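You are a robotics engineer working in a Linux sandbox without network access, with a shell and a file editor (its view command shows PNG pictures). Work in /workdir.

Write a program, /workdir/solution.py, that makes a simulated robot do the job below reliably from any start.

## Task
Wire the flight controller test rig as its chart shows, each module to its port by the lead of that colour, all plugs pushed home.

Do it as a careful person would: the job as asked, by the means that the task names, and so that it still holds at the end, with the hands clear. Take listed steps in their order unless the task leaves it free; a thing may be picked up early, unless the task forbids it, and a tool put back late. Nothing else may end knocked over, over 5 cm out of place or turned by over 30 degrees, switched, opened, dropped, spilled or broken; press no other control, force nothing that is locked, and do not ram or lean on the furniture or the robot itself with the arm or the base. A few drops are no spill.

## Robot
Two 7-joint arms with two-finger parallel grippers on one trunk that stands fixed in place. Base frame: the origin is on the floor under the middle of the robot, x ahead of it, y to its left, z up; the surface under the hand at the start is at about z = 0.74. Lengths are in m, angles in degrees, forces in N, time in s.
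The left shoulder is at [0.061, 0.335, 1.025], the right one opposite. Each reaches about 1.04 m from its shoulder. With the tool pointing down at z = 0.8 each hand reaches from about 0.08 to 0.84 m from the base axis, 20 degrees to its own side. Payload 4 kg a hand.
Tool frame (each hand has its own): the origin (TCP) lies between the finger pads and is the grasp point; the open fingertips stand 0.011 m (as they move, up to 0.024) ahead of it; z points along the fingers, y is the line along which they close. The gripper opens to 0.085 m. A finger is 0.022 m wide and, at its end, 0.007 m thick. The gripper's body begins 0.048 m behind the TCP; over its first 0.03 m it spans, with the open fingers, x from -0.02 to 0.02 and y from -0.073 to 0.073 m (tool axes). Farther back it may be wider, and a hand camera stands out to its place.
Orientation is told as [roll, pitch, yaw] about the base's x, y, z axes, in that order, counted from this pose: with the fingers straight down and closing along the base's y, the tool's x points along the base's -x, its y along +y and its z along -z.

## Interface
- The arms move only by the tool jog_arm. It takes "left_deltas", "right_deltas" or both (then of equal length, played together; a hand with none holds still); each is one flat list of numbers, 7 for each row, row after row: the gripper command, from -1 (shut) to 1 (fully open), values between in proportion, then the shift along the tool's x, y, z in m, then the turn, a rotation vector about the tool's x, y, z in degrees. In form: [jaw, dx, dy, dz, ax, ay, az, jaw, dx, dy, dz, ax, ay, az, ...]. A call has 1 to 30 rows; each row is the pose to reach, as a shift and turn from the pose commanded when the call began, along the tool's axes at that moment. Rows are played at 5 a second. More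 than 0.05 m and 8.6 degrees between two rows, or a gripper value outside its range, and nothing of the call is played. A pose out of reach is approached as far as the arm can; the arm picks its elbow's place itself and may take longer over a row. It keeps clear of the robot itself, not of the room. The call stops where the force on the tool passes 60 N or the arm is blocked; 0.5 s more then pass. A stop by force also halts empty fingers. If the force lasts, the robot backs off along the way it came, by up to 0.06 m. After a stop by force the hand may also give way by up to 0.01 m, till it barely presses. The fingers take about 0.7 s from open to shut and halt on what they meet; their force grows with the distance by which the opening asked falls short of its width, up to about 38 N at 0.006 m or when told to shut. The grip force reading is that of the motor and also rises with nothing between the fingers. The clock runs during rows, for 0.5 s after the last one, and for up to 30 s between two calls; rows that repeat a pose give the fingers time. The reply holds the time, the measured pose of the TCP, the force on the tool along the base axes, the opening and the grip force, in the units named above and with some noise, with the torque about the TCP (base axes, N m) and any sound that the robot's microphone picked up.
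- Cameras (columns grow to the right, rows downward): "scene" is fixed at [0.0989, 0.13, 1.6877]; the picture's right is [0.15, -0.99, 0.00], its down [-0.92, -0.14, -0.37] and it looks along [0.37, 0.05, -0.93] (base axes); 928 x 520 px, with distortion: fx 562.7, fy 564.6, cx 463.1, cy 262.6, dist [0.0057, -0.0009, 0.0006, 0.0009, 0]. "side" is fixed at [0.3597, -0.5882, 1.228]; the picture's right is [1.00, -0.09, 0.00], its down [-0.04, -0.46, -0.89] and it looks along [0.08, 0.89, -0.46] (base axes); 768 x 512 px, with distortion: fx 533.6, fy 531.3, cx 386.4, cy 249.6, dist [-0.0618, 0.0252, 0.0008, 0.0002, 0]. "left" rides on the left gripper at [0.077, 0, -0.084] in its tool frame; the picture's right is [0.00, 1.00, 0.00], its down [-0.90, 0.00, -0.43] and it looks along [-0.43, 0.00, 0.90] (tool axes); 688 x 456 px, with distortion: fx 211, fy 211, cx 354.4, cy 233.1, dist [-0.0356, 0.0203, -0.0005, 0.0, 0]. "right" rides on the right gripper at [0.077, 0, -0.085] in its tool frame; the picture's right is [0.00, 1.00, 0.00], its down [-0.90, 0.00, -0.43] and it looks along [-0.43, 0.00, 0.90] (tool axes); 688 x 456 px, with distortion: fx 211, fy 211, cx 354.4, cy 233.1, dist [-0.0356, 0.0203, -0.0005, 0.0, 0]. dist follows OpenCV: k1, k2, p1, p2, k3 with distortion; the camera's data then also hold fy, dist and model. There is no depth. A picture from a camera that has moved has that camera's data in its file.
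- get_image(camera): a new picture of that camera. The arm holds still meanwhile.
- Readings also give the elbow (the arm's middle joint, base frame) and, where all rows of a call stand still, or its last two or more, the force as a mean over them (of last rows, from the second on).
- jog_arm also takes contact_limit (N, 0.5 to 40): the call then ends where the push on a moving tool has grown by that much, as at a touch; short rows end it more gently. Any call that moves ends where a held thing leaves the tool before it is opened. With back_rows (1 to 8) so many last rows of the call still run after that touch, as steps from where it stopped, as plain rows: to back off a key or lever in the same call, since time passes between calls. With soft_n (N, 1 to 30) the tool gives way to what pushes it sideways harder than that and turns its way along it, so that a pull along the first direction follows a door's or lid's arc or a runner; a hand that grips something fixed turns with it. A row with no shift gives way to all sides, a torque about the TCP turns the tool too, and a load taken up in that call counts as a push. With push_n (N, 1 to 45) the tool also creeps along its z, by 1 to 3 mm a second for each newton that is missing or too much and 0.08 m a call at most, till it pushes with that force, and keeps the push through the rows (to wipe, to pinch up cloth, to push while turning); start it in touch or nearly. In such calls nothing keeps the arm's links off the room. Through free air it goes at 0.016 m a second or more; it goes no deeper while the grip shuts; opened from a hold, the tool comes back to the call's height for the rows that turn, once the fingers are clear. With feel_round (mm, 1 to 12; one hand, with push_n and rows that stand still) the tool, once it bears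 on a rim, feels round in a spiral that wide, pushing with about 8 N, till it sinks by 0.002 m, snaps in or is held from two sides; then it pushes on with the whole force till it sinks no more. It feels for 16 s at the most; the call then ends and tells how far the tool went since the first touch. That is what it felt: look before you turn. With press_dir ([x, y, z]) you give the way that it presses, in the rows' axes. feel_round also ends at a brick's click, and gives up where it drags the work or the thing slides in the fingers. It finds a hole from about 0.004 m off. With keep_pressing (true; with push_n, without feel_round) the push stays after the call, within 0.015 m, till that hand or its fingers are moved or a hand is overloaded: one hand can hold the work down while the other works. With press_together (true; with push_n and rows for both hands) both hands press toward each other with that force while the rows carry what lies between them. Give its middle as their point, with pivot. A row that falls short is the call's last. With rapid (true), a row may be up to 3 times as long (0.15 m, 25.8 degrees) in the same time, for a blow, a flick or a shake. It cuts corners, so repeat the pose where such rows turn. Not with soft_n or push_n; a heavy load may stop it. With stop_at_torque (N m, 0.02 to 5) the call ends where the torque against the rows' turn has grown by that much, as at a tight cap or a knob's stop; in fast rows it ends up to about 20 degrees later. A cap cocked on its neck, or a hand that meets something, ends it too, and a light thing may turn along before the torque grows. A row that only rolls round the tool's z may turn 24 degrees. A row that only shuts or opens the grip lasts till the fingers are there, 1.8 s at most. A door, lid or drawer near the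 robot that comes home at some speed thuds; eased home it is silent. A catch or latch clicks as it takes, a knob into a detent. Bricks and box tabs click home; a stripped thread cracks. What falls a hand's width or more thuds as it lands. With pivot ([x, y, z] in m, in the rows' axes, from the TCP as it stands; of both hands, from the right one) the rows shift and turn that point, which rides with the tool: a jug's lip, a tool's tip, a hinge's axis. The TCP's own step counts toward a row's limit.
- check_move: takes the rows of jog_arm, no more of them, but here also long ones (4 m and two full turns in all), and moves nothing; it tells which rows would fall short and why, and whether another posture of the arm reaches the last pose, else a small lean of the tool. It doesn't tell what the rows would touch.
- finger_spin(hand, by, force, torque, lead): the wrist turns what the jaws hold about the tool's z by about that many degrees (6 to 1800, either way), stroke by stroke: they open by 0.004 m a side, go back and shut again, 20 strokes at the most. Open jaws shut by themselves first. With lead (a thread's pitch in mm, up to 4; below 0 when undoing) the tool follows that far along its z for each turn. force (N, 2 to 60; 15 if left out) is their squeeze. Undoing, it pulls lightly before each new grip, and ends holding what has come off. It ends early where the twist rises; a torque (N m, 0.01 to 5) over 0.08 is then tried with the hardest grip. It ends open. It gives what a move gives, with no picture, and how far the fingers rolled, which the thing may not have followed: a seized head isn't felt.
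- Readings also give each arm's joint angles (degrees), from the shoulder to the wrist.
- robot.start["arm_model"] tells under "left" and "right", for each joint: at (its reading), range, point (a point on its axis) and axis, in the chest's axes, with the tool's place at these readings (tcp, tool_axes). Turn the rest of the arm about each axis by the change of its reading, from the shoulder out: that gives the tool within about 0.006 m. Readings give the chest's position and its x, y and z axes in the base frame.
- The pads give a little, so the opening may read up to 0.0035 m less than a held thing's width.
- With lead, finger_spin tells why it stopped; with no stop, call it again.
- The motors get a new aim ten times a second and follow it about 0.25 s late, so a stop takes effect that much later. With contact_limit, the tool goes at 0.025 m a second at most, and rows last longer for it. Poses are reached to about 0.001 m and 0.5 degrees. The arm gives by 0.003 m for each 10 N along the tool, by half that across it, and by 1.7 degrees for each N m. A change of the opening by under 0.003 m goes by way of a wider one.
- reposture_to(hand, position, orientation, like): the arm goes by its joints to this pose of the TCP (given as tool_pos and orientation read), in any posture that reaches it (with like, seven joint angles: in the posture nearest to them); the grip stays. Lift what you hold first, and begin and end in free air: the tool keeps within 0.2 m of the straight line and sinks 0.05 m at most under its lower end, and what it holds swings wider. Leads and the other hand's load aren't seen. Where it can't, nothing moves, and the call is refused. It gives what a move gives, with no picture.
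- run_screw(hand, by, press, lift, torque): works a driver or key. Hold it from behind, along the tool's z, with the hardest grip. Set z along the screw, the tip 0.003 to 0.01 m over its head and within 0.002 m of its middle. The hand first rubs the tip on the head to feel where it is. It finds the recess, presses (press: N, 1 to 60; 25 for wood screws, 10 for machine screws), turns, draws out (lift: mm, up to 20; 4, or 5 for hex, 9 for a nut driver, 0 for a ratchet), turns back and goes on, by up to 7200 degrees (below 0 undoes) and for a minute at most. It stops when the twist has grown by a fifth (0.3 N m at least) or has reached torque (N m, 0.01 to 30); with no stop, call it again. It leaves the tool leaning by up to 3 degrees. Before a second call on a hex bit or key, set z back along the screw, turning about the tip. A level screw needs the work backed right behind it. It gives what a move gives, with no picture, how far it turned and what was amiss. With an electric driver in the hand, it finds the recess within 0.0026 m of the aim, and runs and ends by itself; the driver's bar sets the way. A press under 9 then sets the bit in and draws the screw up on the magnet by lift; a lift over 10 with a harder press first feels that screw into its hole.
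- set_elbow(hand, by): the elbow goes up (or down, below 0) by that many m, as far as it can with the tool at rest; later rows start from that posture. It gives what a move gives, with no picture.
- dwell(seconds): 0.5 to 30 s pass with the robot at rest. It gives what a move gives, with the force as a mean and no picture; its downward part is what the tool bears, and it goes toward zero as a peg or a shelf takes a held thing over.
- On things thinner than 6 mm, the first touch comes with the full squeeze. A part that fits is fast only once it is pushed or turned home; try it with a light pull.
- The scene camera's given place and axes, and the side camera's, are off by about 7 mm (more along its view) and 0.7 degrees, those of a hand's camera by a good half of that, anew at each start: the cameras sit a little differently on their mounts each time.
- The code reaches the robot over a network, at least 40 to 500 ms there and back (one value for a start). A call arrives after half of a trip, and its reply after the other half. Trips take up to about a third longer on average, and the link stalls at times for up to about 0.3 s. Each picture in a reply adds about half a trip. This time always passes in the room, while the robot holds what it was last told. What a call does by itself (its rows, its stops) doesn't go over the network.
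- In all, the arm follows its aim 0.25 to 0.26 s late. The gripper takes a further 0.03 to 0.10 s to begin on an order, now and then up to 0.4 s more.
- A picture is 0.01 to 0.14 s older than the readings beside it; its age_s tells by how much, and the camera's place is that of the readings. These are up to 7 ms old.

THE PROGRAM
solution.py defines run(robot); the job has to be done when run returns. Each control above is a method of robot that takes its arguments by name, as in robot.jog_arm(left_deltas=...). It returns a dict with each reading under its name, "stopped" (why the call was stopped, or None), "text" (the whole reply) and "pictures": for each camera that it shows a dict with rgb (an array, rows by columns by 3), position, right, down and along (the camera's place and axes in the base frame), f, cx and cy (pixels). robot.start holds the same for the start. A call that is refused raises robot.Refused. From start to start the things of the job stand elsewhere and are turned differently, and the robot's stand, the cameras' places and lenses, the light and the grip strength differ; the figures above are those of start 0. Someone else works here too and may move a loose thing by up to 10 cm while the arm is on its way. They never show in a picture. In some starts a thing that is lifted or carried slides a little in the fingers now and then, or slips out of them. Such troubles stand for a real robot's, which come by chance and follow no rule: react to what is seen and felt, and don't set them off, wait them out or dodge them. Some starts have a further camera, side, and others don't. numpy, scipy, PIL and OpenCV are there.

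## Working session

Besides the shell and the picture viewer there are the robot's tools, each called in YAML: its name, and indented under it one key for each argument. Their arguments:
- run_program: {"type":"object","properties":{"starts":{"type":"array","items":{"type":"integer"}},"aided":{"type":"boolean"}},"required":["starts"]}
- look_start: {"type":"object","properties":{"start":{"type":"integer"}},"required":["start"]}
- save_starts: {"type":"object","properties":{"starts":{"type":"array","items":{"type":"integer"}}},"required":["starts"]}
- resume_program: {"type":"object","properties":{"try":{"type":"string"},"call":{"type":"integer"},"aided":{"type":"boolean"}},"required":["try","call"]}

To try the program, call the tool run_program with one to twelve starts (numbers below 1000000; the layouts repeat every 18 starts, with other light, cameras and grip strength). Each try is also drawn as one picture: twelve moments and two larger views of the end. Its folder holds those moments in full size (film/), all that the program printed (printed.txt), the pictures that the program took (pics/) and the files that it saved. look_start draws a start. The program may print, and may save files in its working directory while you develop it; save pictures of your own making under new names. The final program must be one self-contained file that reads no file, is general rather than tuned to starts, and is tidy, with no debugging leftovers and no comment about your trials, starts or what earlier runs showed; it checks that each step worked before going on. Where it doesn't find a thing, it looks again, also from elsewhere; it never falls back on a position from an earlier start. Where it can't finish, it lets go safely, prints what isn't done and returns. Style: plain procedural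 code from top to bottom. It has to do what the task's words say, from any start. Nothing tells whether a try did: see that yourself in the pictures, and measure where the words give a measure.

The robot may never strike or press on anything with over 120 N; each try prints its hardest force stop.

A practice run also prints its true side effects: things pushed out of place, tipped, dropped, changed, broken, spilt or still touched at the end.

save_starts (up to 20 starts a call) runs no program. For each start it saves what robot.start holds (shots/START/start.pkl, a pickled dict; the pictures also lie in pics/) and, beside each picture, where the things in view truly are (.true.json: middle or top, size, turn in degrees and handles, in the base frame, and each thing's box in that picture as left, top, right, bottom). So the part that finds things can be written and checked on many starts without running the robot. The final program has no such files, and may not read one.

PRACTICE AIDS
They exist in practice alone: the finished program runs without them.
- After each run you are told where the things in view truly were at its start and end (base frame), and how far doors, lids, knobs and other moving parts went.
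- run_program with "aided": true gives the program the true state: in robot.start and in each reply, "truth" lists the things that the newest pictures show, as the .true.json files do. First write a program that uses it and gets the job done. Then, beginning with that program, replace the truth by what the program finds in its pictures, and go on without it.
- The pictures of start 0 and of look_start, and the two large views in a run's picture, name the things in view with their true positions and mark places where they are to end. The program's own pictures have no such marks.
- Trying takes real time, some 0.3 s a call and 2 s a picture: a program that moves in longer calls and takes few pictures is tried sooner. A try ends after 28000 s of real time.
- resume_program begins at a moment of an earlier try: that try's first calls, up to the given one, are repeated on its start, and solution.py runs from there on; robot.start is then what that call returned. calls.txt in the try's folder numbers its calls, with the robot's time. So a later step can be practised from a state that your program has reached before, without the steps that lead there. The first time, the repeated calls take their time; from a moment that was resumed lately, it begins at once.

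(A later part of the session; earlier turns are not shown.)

View /workdir/tmp/m0.png

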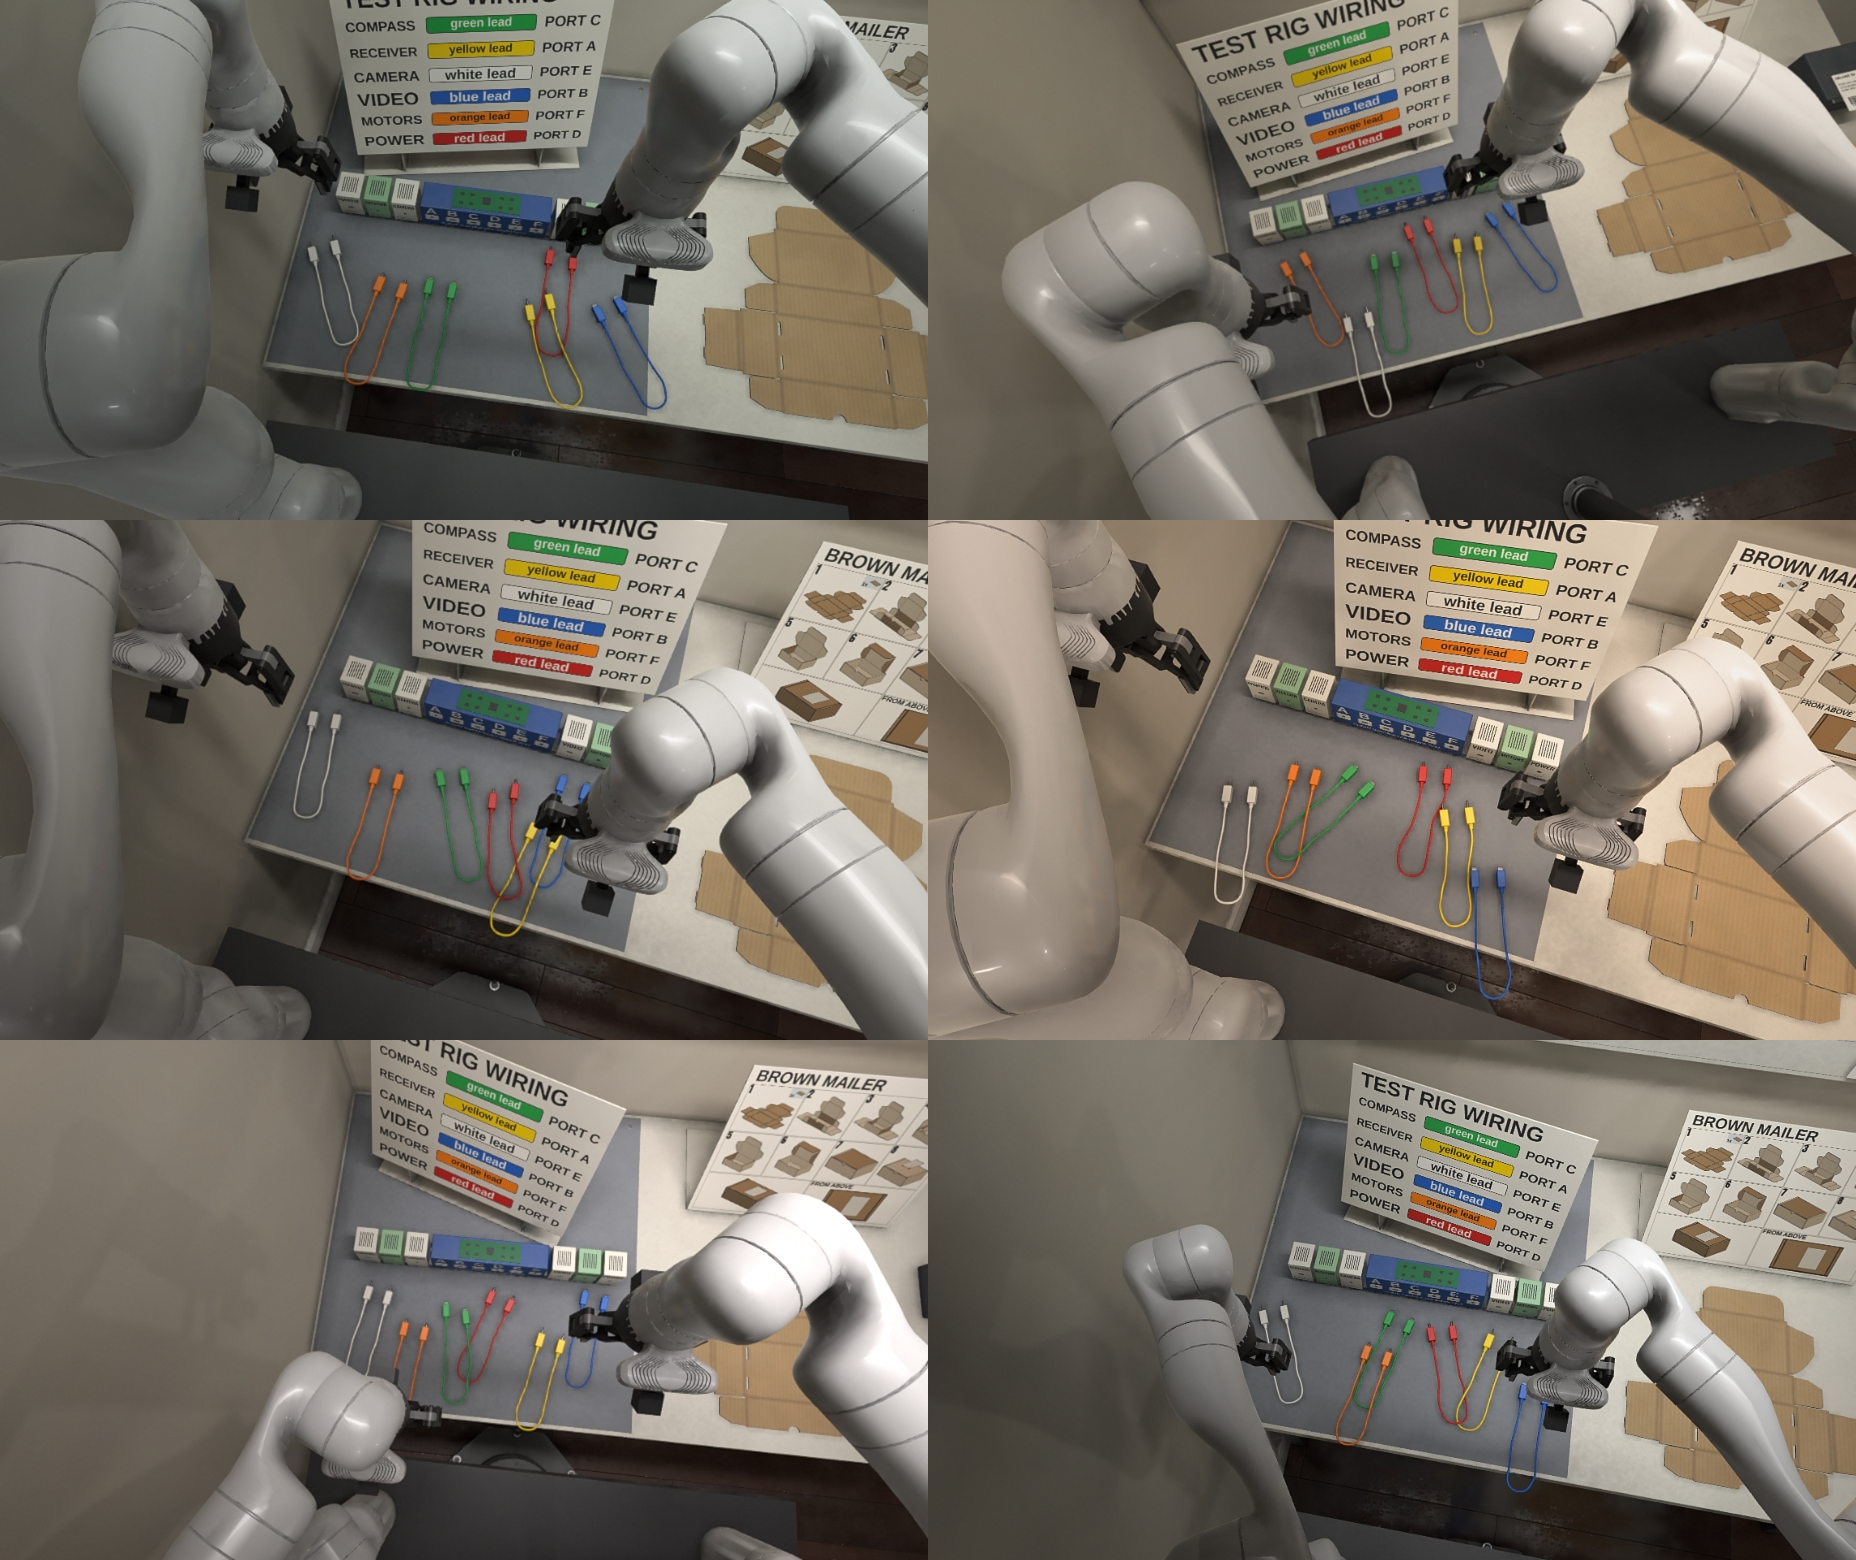

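View /workdir/tmp/m1.png

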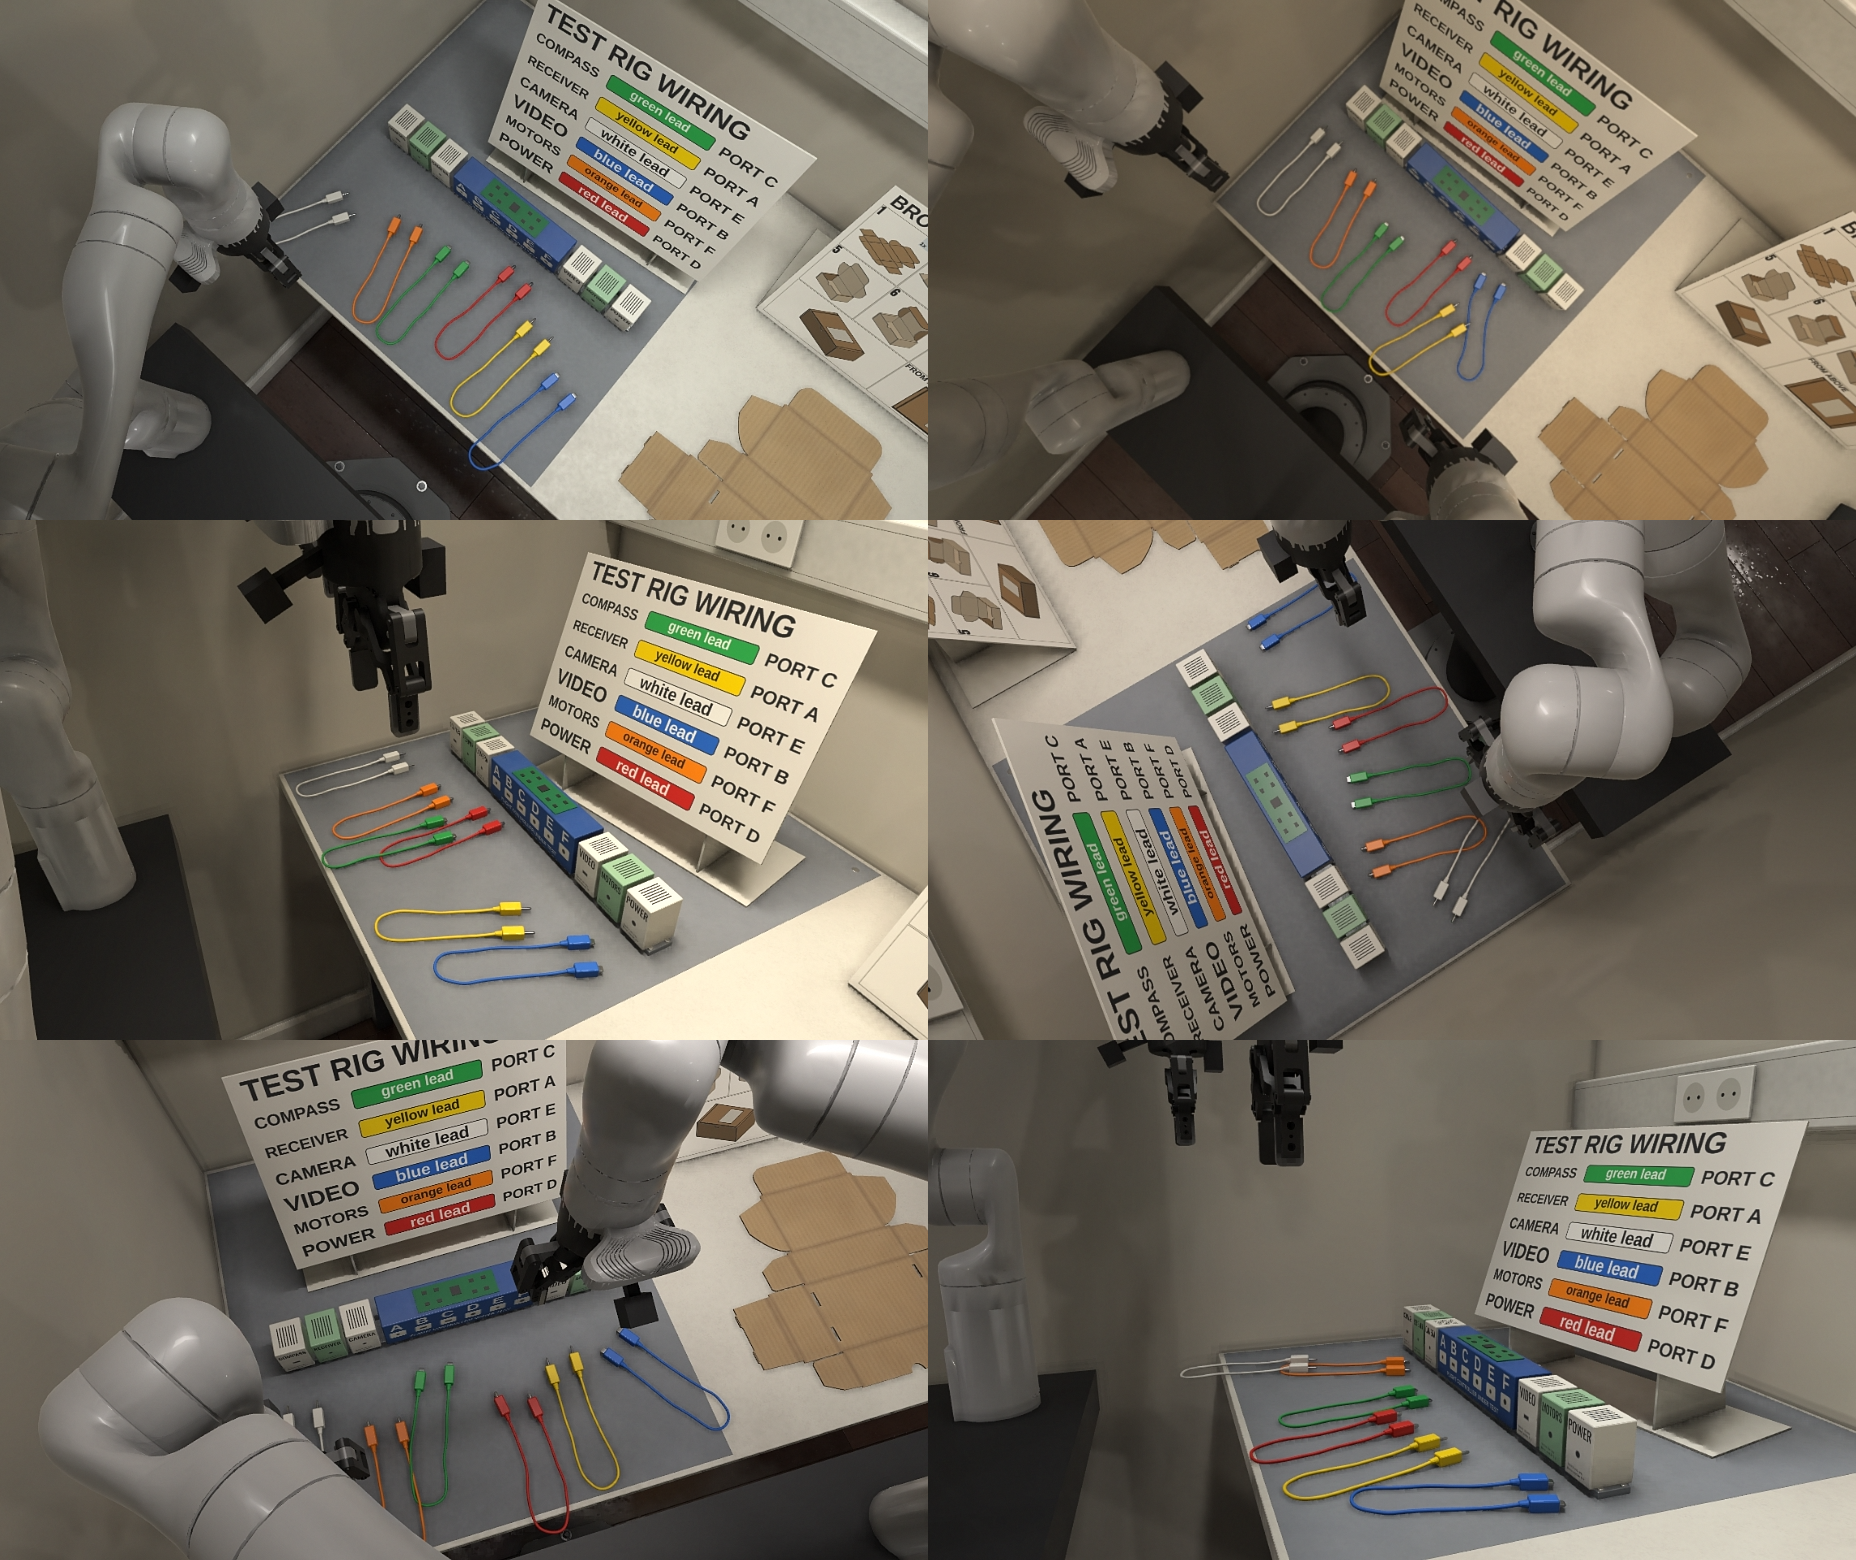

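View /workdir/tmp/m2.png

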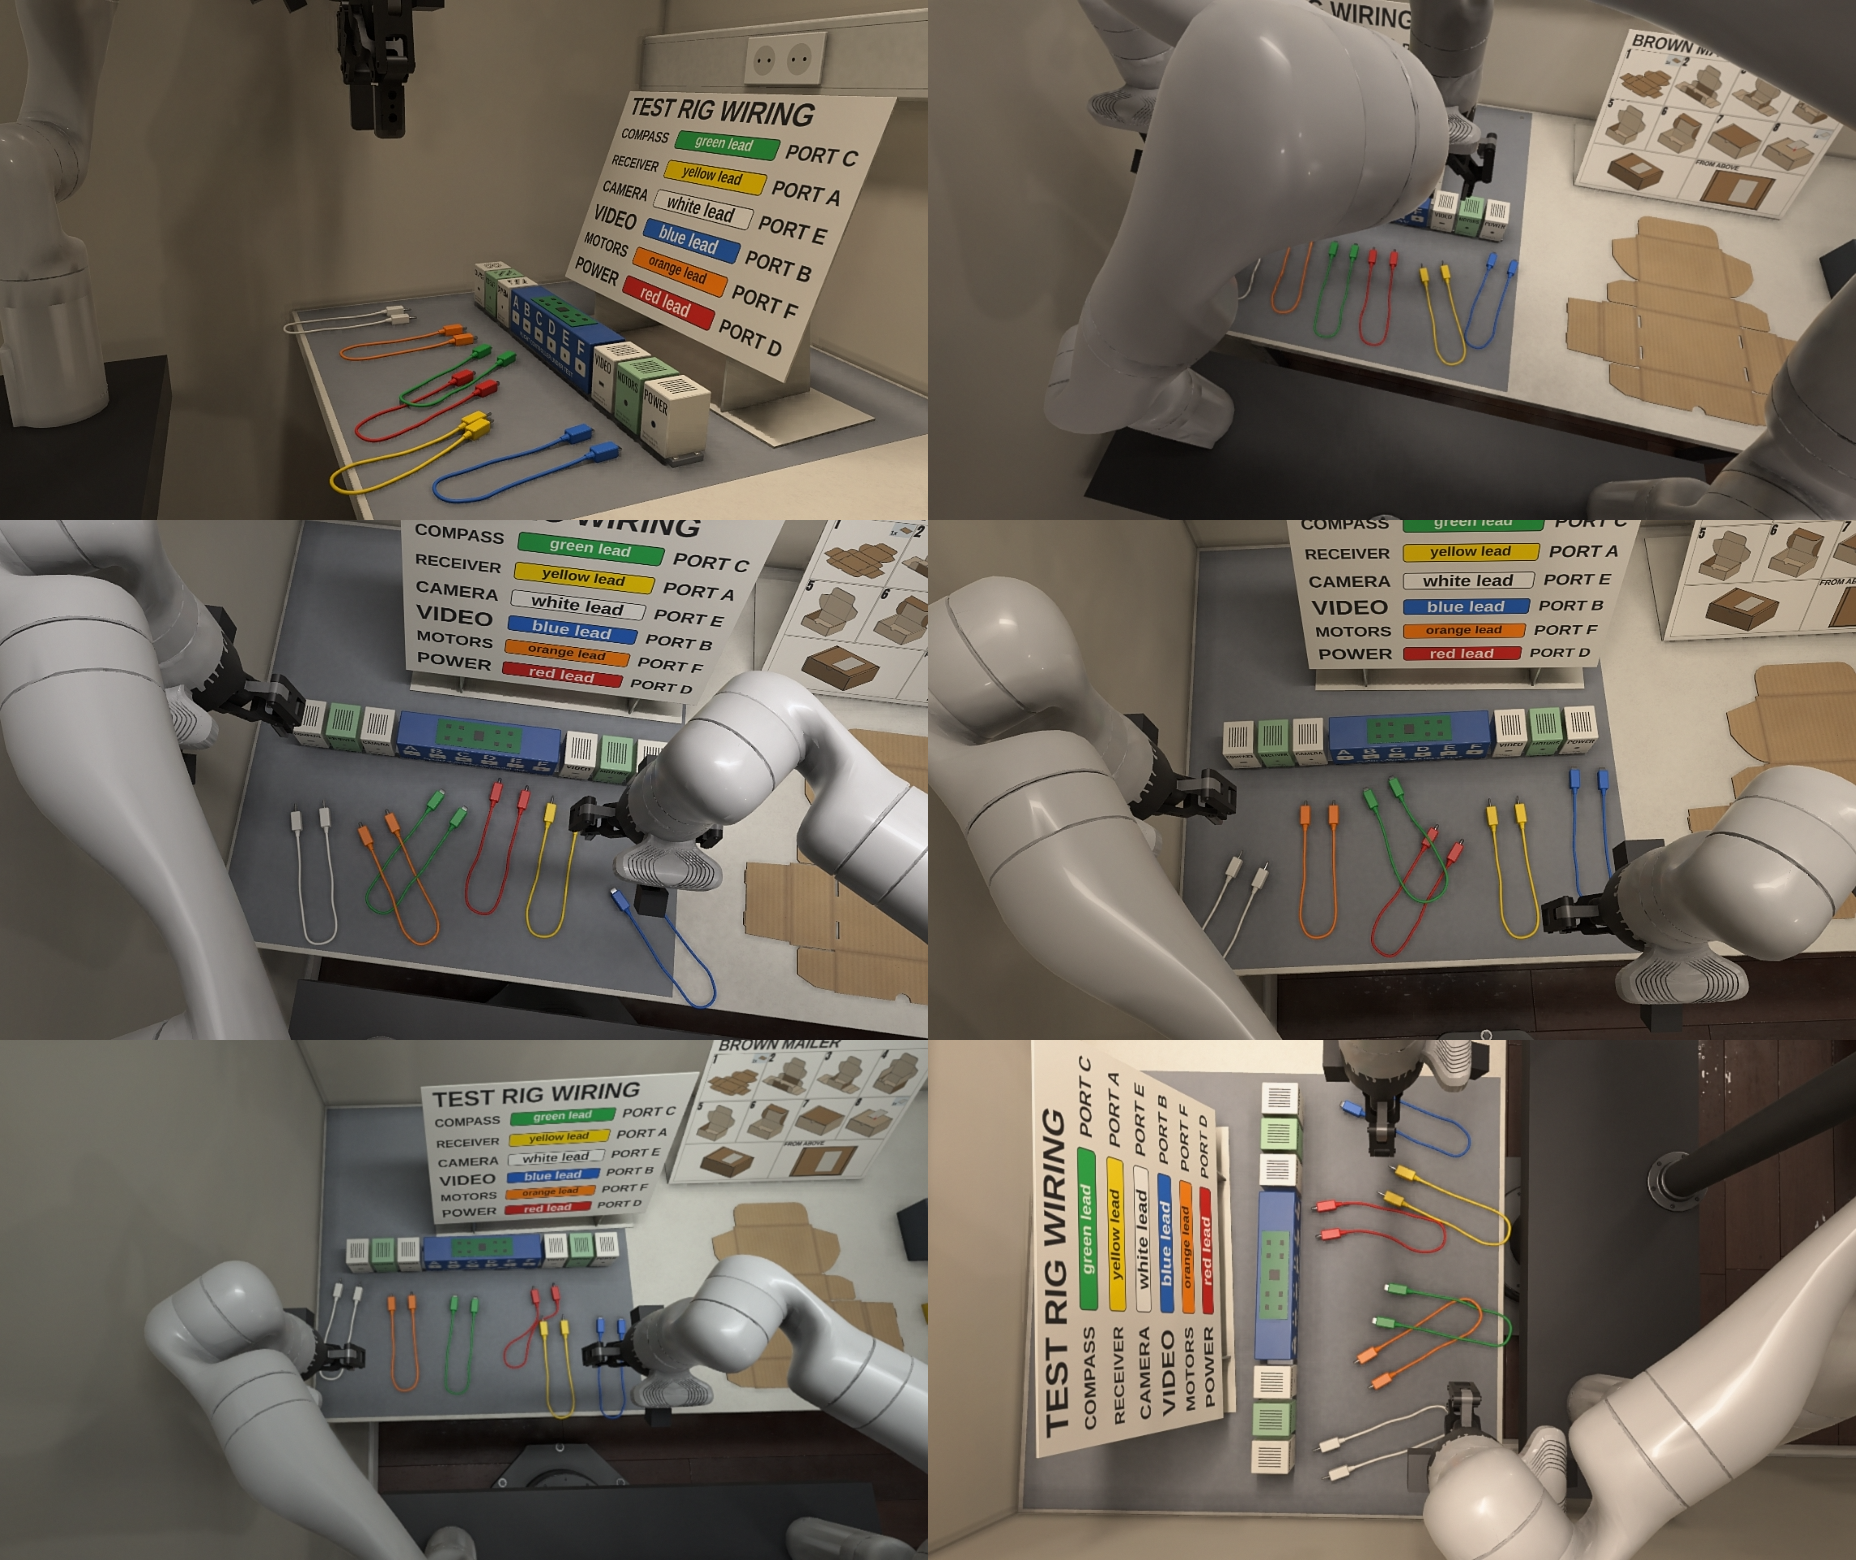

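```bash
cd /workdir; python3 -c "
import json,glob,pickle
import numpy as np
names=set()
for s in range(18):
    d=pickle.load(open(f'shots/{s}/start.pkl','rb'))
    print('==',s,d['left_tool_pos'],d['left_orientation'],d['right_tool_pos'],d['right_orientation'],list(d['pictures']),d['chest position'])
    T={}
    for f in glob.glob(f'shots/{s}/pics/*.true.json'):
        for t in json.load(open(f))['things']:
            names.add(t['name'])
            if 'plug' in t['name']: T[(t['name'],tuple(t['centre']))]=t
    print('  ',' | '.join(f\"{k[0][:3]} {k[1][0]:.3f} {k[1][1]:.3f} {k[1][2]:.3f} {t.get('yaw')} {t.get('tilt')}\" for k,t in sorted(T.items())))
    print('   ',{c:(round(p['f']),p['rgb'].shape[:2],round(p['cx']),round(p['cy'])) for c,p in d['pictures'].items()})
print(names)
print({k[0]:t['size'] for k,t in T.items()})
"
```

```text
== 0 [0.4306, 0.4015, 1.0696] [0.0, 0.0, 0.0] [0.376, -0.0052, 1.1005] [0.0, -0.1, 0.1] ['scene', 'right', 'left', 'side'] [0.0, 0.0001, 1.0249]
   blu 0.416 -0.066 0.746 -60.0 90 | blu 0.437 -0.102 0.746 -60.0 90 | gre 0.421 0.196 0.746 -94.0 90 | gre 0.423 0.238 0.746 -94.0 90 | ora 0.410 0.284 0.746 -100.0 90 | ora 0.418 0.326 0.746 -100.0 90 | whi 0.459 0.457 0.746 -65.0 90 | whi 0.477 0.419 0.746 -65.0 90 | yel 0.404 0.055 0.746 -73.0 90 | yel 0.429 0.023 0.747 -72.0 90
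    {'scene': (563, (520, 928), 463, 263), 'right': (211, (456, 688), 354, 233), 'left': (211, (456, 688), 354, 233), 'side': (534, (512, 768), 386, 250)}
== 1 [0.336, 0.4269, 1.1084] [0.0, 0.0, 0.0] [0.4521, 0.0842, 1.0665] [0.1, -0.1, 0.0] ['scene', 'right', 'left', 'side'] [-0.0002, 0.0, 1.0248]
   blu 0.486 0.012 0.746 -72.0 90 | blu 0.498 -0.028 0.746 -72.0 90 | gre 0.452 0.222 0.746 -96.0 90 | gre 0.457 0.264 0.746 -96.0 90 | ora 0.489 0.435 0.746 -76.0 90 | ora 0.499 0.394 0.746 -76.0 90 | whi 0.355 0.299 0.746 -90.0 90 | whi 0.355 0.341 0.746 -90.0 90 | yel 0.449 0.054 0.746 -97.0 90 | yel 0.454 0.096 0.746 -97.0 90
    {'scene': (496, (520, 928), 463, 263), 'right': (211, (456, 688), 354, 233), 'left': (211, (456, 688), 354, 233), 'side': (584, (512, 768), 386, 250)}
== 2 [0.4176, 0.414, 1.117] [0.0, -0.1, 0.0] [0.3755, -0.0228, 1.0453] [0.0, -0.1, 0.0] ['scene', 'right', 'left', 'side'] [0.0001, 0.0003, 1.0249]
   blu 0.544 -0.034 0.746 -95.0 90 | blu 0.547 0.008 0.746 -95.0 90 | gre 0.496 0.211 0.746 -63.0 90 | gre 0.511 0.172 0.746 -65.0 90 | ora 0.469 0.321 0.746 -87.0 90 | ora 0.471 0.279 0.746 -87.0 90 | whi 0.541 0.464 0.746 -81.0 90 | whi 0.548 0.423 0.746 -81.0 90 | yel 0.449 -0.006 0.747 -99.0 89 | yel 0.455 0.036 0.746 -99.0 90
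    {'scene': (596, (520, 928), 463, 263), 'right': (211, (456, 688), 354, 233), 'left': (211, (456, 688), 354, 233), 'side': (646, (512, 768), 386, 250)}
== 3 [0.3874, 0.4935, 1.122] [0.1, -0.2, 0.0] [0.3759, 0.0145, 1.0332] [0.0, 0.0, 0.0] ['scene', 'right', 'left', 'side'] [0.0, -0.0002, 1.0248]
   blu 0.350 0.065 0.746 -73.0 90 | blu 0.362 0.025 0.746 -73.0 90 | gre 0.441 0.278 0.746 -116.0 90 | gre 0.461 0.314 0.746 -116.0 90 | ora 0.435 0.404 0.746 -86.0 90 | ora 0.437 0.365 0.747 -84.0 88 | whi 0.369 0.498 0.746 -76.0 90 | whi 0.380 0.457 0.746 -76.0 90 | yel 0.436 0.139 0.746 -67.0 90 | yel 0.452 0.101 0.746 -67.0 90
    {'scene': (610, (520, 928), 463, 263), 'right': (211, (456, 688), 354, 233), 'left': (211, (456, 688), 354, 233), 'side': (595, (512, 768), 386, 250)}
== 4 [0.2536, 0.2778, 1.0222] [0.0, 0.0, 0.0] [0.376, -0.0139, 1.1182] [0.0, 0.0, 0.0] ['scene', 'right', 'left', 'side'] [0.0001, 0.0001, 1.0248]
   blu 0.506 -0.088 0.746 -100.0 90 | blu 0.513 -0.046 0.746 -100.0 90 | gre 0.449 0.190 0.747 -78.0 88 | gre 0.459 0.231 0.746 -84.0 90 | ora 0.409 0.270 0.746 -98.0 90 | ora 0.414 0.312 0.746 -98.0 90 | whi 0.477 0.353 0.746 -99.0 90 | whi 0.483 0.395 0.746 -99.0 90 | yel 0.412 -0.004 0.746 -102.0 90 | yel 0.421 0.037 0.746 -102.0 90
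    {'scene': (501, (520, 928), 463, 263), 'right': (211, (456, 688), 354, 233), 'left': (211, (456, 688), 354, 233), 'side': (643, (512, 768), 386, 250)}
== 5 [0.3229, 0.4813, 1.0772] [0.0, 0.0, 0.0] [0.3712, 0.0594, 1.0861] [0.0, 0.0, 0.0] ['scene', 'right', 'left', 'side'] [0.0, 0.0, 1.0248]
   blu 0.443 0.000 0.746 -94.0 90 | blu 0.446 0.042 0.746 -94.0 90 | gre 0.536 0.275 0.746 -103.0 90 | gre 0.545 0.316 0.746 -103.0 90 | ora 0.465 0.304 0.746 -99.0 90 | ora 0.471 0.346 0.746 -98.0 90 | whi 0.508 0.559 0.746 -66.0 90 | whi 0.525 0.520 0.746 -66.0 90 | yel 0.529 0.079 0.746 -104.0 90 | yel 0.538 0.117 0.746 -104.0 90
    {'scene': (693, (520, 928), 463, 263), 'right': (211, (456, 688), 354, 233), 'left': (211, (456, 688), 354, 233), 'side': (542, (512, 768), 386, 250)}
== 6 [0.3301, 0.3201, 1.0235] [0.0, 0.0, 0.0] [0.4956, -0.52, 1.0218] [0.0, 0.0, 0.0] ['scene', 'right', 'left', 'side'] [-0.0001, -0.0001, 1.0247]
   blu 0.494 -0.112 0.746 -100.0 90 | blu 0.501 -0.071 0.746 -100.0 90 | gre 0.548 0.164 0.746 -90.0 90 | gre 0.548 0.206 0.746 -90.0 90 | ora 0.532 0.304 0.746 -72.0 90 | ora 0.544 0.264 0.746 -72.0 90 | whi 0.481 0.382 0.746 -120.0 90 | whi 0.502 0.419 0.746 -120.0 90 | yel 0.540 -0.026 0.746 -96.0 90 | yel 0.544 0.016 0.746 -96.0 90
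    {'scene': (693, (520, 928), 463, 263), 'right': (211, (456, 688), 354, 233), 'left': (211, (456, 688), 354, 233), 'side': (656, (512, 768), 386, 250)}
== 7 [0.4166, 0.4156, 1.1219] [0.0, -0.1, 0.0] [0.3727, -0.0487, 1.1001] [0.1, 0.0, 0.0] ['scene', 'right', 'left', 'side'] [0.0001, -0.0001, 1.025]
   blu 0.590 0.023 0.746 -75.0 90 | blu 0.601 -0.018 0.746 -75.0 90 | gre 0.531 0.224 0.746 -86.0 90 | gre 0.533 0.187 0.746 -94.0 90 | ora 0.565 0.335 0.746 -73.0 90 | ora 0.576 0.295 0.746 -76.0 90 | whi 0.584 0.397 0.746 -90.0 90 | whi 0.584 0.439 0.746 -90.0 90 | yel 0.500 -0.010 0.746 -106.0 90 | yel 0.511 0.031 0.746 -106.0 90
    {'scene': (509, (520, 928), 463, 263), 'right': (211, (456, 688), 354, 233), 'left': (211, (456, 688), 354, 233), 'side': (586, (512, 768), 386, 250)}
== 8 [0.4407, 0.3746, 1.1009] [0.0, 0.0, 0.0] [0.3754, -0.0243, 1.1173] [0.0, 0.0, 0.0] ['scene', 'right', 'left', 'side'] [0.0003, -0.0001, 1.0248]
   blu 0.570 -0.102 0.746 -113.0 90 | blu 0.586 -0.063 0.746 -113.0 90 | gre 0.525 0.197 0.746 -97.0 90 | gre 0.529 0.239 0.746 -97.0 90 | ora 0.560 0.322 0.746 -86.0 90 | ora 0.562 0.280 0.746 -86.0 90 | whi 0.544 0.405 0.746 -90.0 90 | whi 0.545 0.447 0.746 -90.0 90 | yel 0.526 -0.014 0.746 -116.0 90 | yel 0.544 0.024 0.746 -116.0 90
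    {'scene': (639, (520, 928), 463, 263), 'right': (211, (456, 688), 354, 233), 'left': (211, (456, 688), 354, 233), 'side': (656, (512, 768), 386, 250)}
== 9 [0.3314, 0.3188, 1.0337] [0.0, -0.1, 0.0] [0.3759, 0.0157, 1.0627] [0.0, 0.0, 0.0] ['scene', 'right', 'left', 'side'] [-0.0001, -0.0, 1.0247]
   blu 0.451 -0.095 0.746 -88.0 90 | blu 0.452 -0.137 0.746 -88.0 90 | gre 0.445 0.177 0.746 -111.0 90 | gre 0.460 0.216 0.746 -111.0 90 | ora 0.481 0.282 0.746 -106.0 90 | ora 0.493 0.322 0.746 -104.0 90 | whi 0.420 0.434 0.746 -60.0 90 | whi 0.432 0.397 0.747 -60.0 88 | yel 0.492 0.005 0.746 -105.0 90 | yel 0.503 0.045 0.746 -105.0 90
    {'scene': (622, (520, 928), 463, 263), 'right': (211, (456, 688), 354, 233), 'left': (211, (456, 688), 354, 233), 'side': (656, (512, 768), 386, 250)}
== 10 [0.2568, 0.3816, 1.0413] [0.0, 0.0, 0.0] [0.3714, 0.061, 1.0825] [0.1, 0.0, 0.0] ['scene', 'right', 'left', 'side'] [-0.0001, -0.0, 1.0249]
   blu 0.384 -0.046 0.746 -56.0 90 | blu 0.407 -0.081 0.746 -56.0 90 | gre 0.425 0.194 0.746 -109.0 90 | gre 0.429 0.238 0.746 -113.0 90 | ora 0.364 0.280 0.746 -91.0 90 | ora 0.371 0.324 0.746 -92.0 90 | whi 0.420 0.390 0.746 -95.0 90 | whi 0.423 0.431 0.746 -95.0 90 | yel 0.387 0.050 0.746 -92.0 90 | yel 0.395 0.010 0.746 -93.0 90
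    {'scene': (674, (520, 928), 463, 263), 'right': (211, (456, 688), 354, 233), 'left': (211, (456, 688), 354, 233), 'side': (543, (512, 768), 386, 250)}
== 11 [0.3112, 0.3389, 1.0857] [0.0, 0.0, 0.1] [0.3753, -0.0253, 1.0657] [0.0, 0.0, 0.0] ['scene', 'right', 'left', 'side'] [-0.0001, -0.0001, 1.0249]
   blu 0.593 -0.116 0.746 -107.0 90 | blu 0.606 -0.076 0.746 -107.0 90 | gre 0.571 0.207 0.746 -84.0 90 | gre 0.575 0.165 0.746 -84.0 90 | ora 0.592 0.297 0.746 -108.0 90 | ora 0.605 0.337 0.746 -108.0 90 | whi 0.458 0.355 0.746 -103.0 90 | whi 0.468 0.396 0.746 -103.0 90 | yel 0.544 0.043 0.746 -79.0 90 | yel 0.552 0.002 0.746 -79.0 90
    {'scene': (671, (520, 928), 463, 263), 'right': (211, (456, 688), 354, 233), 'left': (211, (456, 688), 354, 233), 'side': (656, (512, 768), 386, 250)}
== 12 [0.4511, 0.483, 1.1179] [0.1, -0.1, 0.0] [0.3749, 0.0301, 1.0832] [0.0, 0.0, 0.0] ['scene', 'right', 'left', 'side'] [0.0001, 0.0002, 1.0247]
   blu 0.592 0.064 0.746 -81.0 90 | blu 0.599 0.023 0.746 -85.0 90 | gre 0.578 0.312 0.746 -59.0 90 | gre 0.600 0.276 0.746 -58.0 90 | ora 0.568 0.405 0.746 -88.0 90 | ora 0.570 0.363 0.746 -88.0 90 | whi 0.507 0.479 0.746 -93.0 90 | whi 0.510 0.521 0.746 -93.0 90 | yel 0.497 0.112 0.746 -61.0 90 | yel 0.500 0.129 0.746 -67.0 90
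    {'scene': (671, (520, 928), 463, 263), 'right': (211, (456, 688), 354, 233), 'left': (211, (456, 688), 354, 233), 'side': (656, (512, 768), 386, 250)}
== 13 [0.3333, 0.3168, 1.0404] [0.0, -0.1, 0.0] [0.3746, 0.0335, 1.0377] [0.0, 0.0, 0.0] ['scene', 'right', 'left', 'side'] [-0.0002, -0.0001, 1.0249]
   blu 0.443 -0.141 0.746 -101.0 90 | blu 0.451 -0.100 0.746 -101.0 90 | gre 0.408 0.212 0.746 -86.0 90 | gre 0.410 0.170 0.746 -86.0 90 | ora 0.434 0.304 0.746 -86.0 90 | ora 0.437 0.262 0.746 -86.0 90 | whi 0.446 0.400 0.746 -87.0 90 | whi 0.448 0.358 0.746 -87.0 90 | yel 0.392 0.025 0.746 -69.0 90 | yel 0.408 -0.014 0.746 -69.0 90
    {'scene': (427, (520, 928), 463, 263), 'right': (211, (456, 688), 354, 233), 'left': (211, (456, 688), 354, 233), 'side': (656, (512, 768), 386, 250)}
== 14 [0.4051, 0.4789, 1.1223] [0.0, -0.1, 0.0] [0.3697, 0.0706, 0.9921] [0.0, 0.0, 0.0] ['scene', 'right', 'left', 'side'] [-0.0001, 0.0002, 1.0247]
   blu 0.327 0.027 0.746 -50.0 90 | blu 0.353 -0.006 0.746 -50.0 90 | gre 0.416 0.272 0.746 -117.0 90 | gre 0.438 0.309 0.746 -119.0 90 | ora 0.373 0.402 0.747 -57.0 88 | ora 0.397 0.366 0.747 -57.0 89 | whi 0.384 0.507 0.746 -75.0 90 | whi 0.395 0.466 0.746 -75.0 90 | yel 0.440 0.097 0.746 -95.0 90 | yel 0.444 0.139 0.746 -95.0 90
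    {'scene': (693, (520, 928), 463, 263), 'right': (211, (456, 688), 354, 233), 'left': (211, (456, 688), 354, 233), 'side': (556, (512, 768), 386, 250)}
== 15 [0.4872, 0.3953, 1.0973] [0.0, -0.1, 0.0] [0.3752, -0.025, 1.0507] [0.0, 0.0, 0.0] ['scene', 'right', 'left', 'side'] [-0.0, -0.0, 1.0249]
   blu 0.604 -0.131 0.746 -95.0 90 | blu 0.608 -0.089 0.746 -95.0 90 | gre 0.590 0.215 0.746 -68.0 90 | gre 0.606 0.176 0.746 -68.0 90 | ora 0.570 0.271 0.746 -92.0 90 | ora 0.571 0.313 0.746 -91.0 90 | whi 0.483 0.377 0.746 -115.0 90 | whi 0.501 0.416 0.746 -115.0 90 | yel 0.560 0.039 0.746 -87.0 90 | yel 0.562 -0.003 0.746 -87.0 90
    {'scene': (686, (520, 928), 463, 263), 'right': (211, (456, 688), 354, 233), 'left': (211, (456, 688), 354, 233), 'side': (601, (512, 768), 386, 250)}
== 16 [0.3741, 0.5032, 1.0415] [0.0, 0.0, 0.0] [0.3718, 0.0583, 1.0159] [0.0, 0.0, 0.0] ['scene', 'right', 'left', 'side'] [0.0, -0.0001, 1.0247]
   blu 0.469 -0.022 0.746 -94.0 90 | blu 0.472 0.020 0.746 -94.0 90 | gre 0.520 0.272 0.746 -97.0 90 | gre 0.526 0.314 0.746 -97.0 90 | ora 0.530 0.441 0.746 -88.0 90 | ora 0.532 0.399 0.746 -88.0 90 | whi 0.555 0.510 0.746 -102.0 90 | whi 0.564 0.551 0.746 -102.0 90 | yel 0.473 0.134 0.746 -88.0 90 | yel 0.474 0.092 0.746 -88.0 90
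    {'scene': (517, (520, 928), 463, 263), 'right': (211, (456, 688), 354, 233), 'left': (211, (456, 688), 354, 233), 'side': (600, (512, 768), 386, 250)}
== 17 [0.2941, 0.3536, 1.0243] [-0.1, -0.1, 0.0] [0.3759, -0.0157, 1.0285] [0.1, 0.0, 0.0] ['scene', 'right', 'left', 'side'] [0.0001, 0.0001, 1.025]
   blu 0.408 -0.137 0.746 -114.0 90 | blu 0.425 -0.099 0.746 -114.0 90 | gre 0.353 0.167 0.747 -99.0 89 | gre 0.370 0.216 0.747 -99.0 89 | ora 0.375 0.300 0.746 -60.0 90 | ora 0.397 0.263 0.746 -58.0 90 | whi 0.436 0.433 0.746 -70.0 90 | whi 0.450 0.393 0.746 -70.0 90 | yel 0.348 -0.005 0.746 -113.0 90 | yel 0.365 0.033 0.746 -113.0 90
    {'scene': (677, (520, 928), 463, 263), 'right': (211, (456, 688), 354, 233), 'left': (211, (456, 688), 354, 233), 'side': (594, (512, 768), 386, 250)}
{'green plug', 'green lead', 'blue lead', 'orange lead', 'white plug', 'yellow lead', 'yellow plug', 'white lead', 'blue plug', 'red lead', 'orange plug'}
{'green plug': [0.014, 0.013, 0.044], 'yellow plug': [0.014, 0.013, 0.051], 'white plug': [0.014, 0.013, 0.051], 'blue plug': [0.014, 0.013, 0.044], 'orange plug': [0.014, 0.013, 0.046]}
```

```bash
cd /workdir; python3 -c "
import cv2, numpy as np
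a=cv2.imread('shots/12/pics/000_scene.png')[240:510,380:740]
b=cv2.imread('shots/10/pics/000_scene.png')[200:470,260:620]
c=cv2.imread('shots/8/pics/000_scene.png')[200:470,380:740]
d=cv2.imread('shots/11/pics/000_scene.png')[230:500,380:740]
cv2.imwrite('tmp/z.png',cv2.resize(np.vstack([np.hstack([a,b]),np.hstack([c,d])]),None,fx=2.5,fy=2.5,interpolation=cv2.INTER_CUBIC))
"
```

```text
(no output)
```

View /workdir/tmp/z.png

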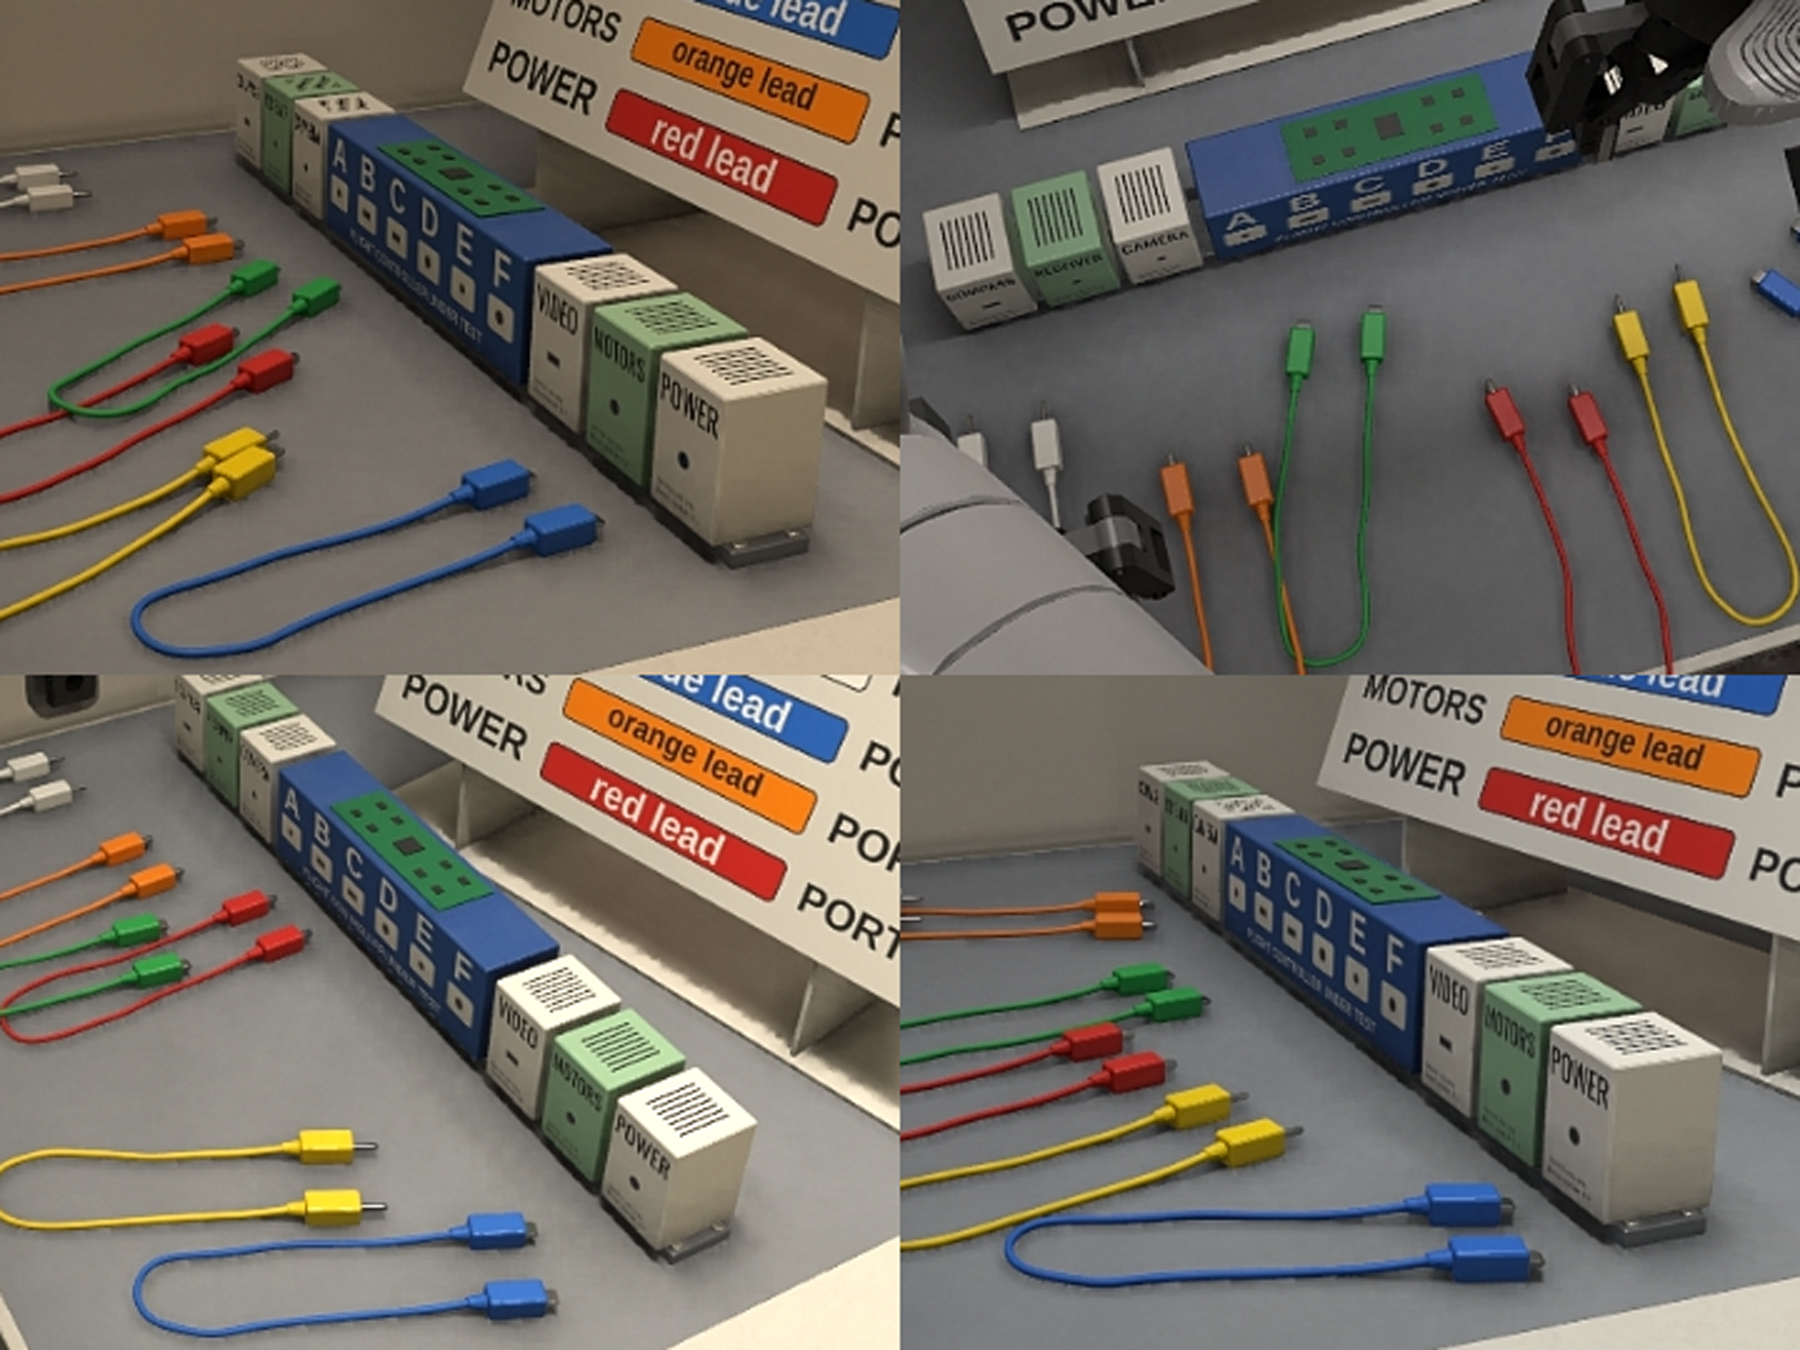

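```bash
cd /workdir; cat > geo.py <<'E'
import numpy as np, cv2, json, pickle
def ray(p,uv):
    K=np.array([[p['f'],0,p['cx']],[0,p.get('fy',p['f']),p['cy']],[0,0,1.]])
    n=cv2.undistortPoints(np.array(uv,float).reshape(-1,1,2),K,np.array(p['dist'],float)).reshape(-1,2)
    R=np.array([p['right'],p['down'],p['along']]).T
    d=np.c_[n,np.ones(len(n))]@R.T
    return d/np.linalg.norm(d,axis=1,keepdims=True)
def onz(p,uv,z):
    d=ray(p,uv); o=np.array(p['position'])
    return o+d*((z-o[2])/d[:,2:3])
def proj(p,X):
    R=np.array([p['right'],p['down'],p['along']])
    c=(np.array(X,float).reshape(-1,3)-p['position'])@R.T
    x,y=c[:,0]/c[:,2],c[:,1]/c[:,2]
    k1,k2,p1,p2,k3=p['dist']; r=x*x+y*y; g=1+k1*r+k2*r*r+k3*r**3
    return np.c_[p['f']*(x*g+2*p1*x*y+p2*(r+2*x*x))+p['cx'],p.get('fy',p['f'])*(y*g+p1*(r+2*y*y)+2*p2*x*y)+p['cy']]
def ortho(p,z,x0,x1,y0,y1,res):
    xs=np.arange(x1,x0,-res); ys=np.arange(y1,y0,-res)
    X,Y=np.meshgrid(xs,ys,indexing='ij')
    uv=proj(p,np.c_[X.ravel(),Y.ravel(),np.full(X.size,z)]).reshape(X.shape+(2,)).astype(np.float32)
    return cv2.remap(p['rgb'],uv[...,0],uv[...,1],cv2.INTER_CUBIC)
E
python3 -c "
from geo import *
out=[]
for s in (0,3,6,12,15,17):
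    d=pickle.load(open(f'shots/{s}/start.pkl','rb'))
    im=ortho(d['pictures']['scene'],0.74,0.15,1.0,-0.3,0.7,0.0016).copy()
    for x in np.arange(0.2,1.0,0.1):
        r=int((1.0-x)/0.0016); cv2.line(im,(0,r),(15,r),(255,0,0)); cv2.putText(im,f'{x:.1f}',(16,r+4),0,0.4,(255,255,0))
    for y in np.arange(-0.2,0.7,0.1):
        c=int((0.7-y)/0.0016); cv2.line(im,(c,im.shape[0]-15),(c,im.shape[0]),(255,0,0)); cv2.putText(im,f'{y:.1f}',(c-10,im.shape[0]-18),0,0.4,(255,255,0))
    out.append(im[...,::-1])
cv2.imwrite('tmp/z.png',np.vstack([np.hstack(out[:3]),np.hstack(out[3:])]))
"
```

```text
(no output)
```

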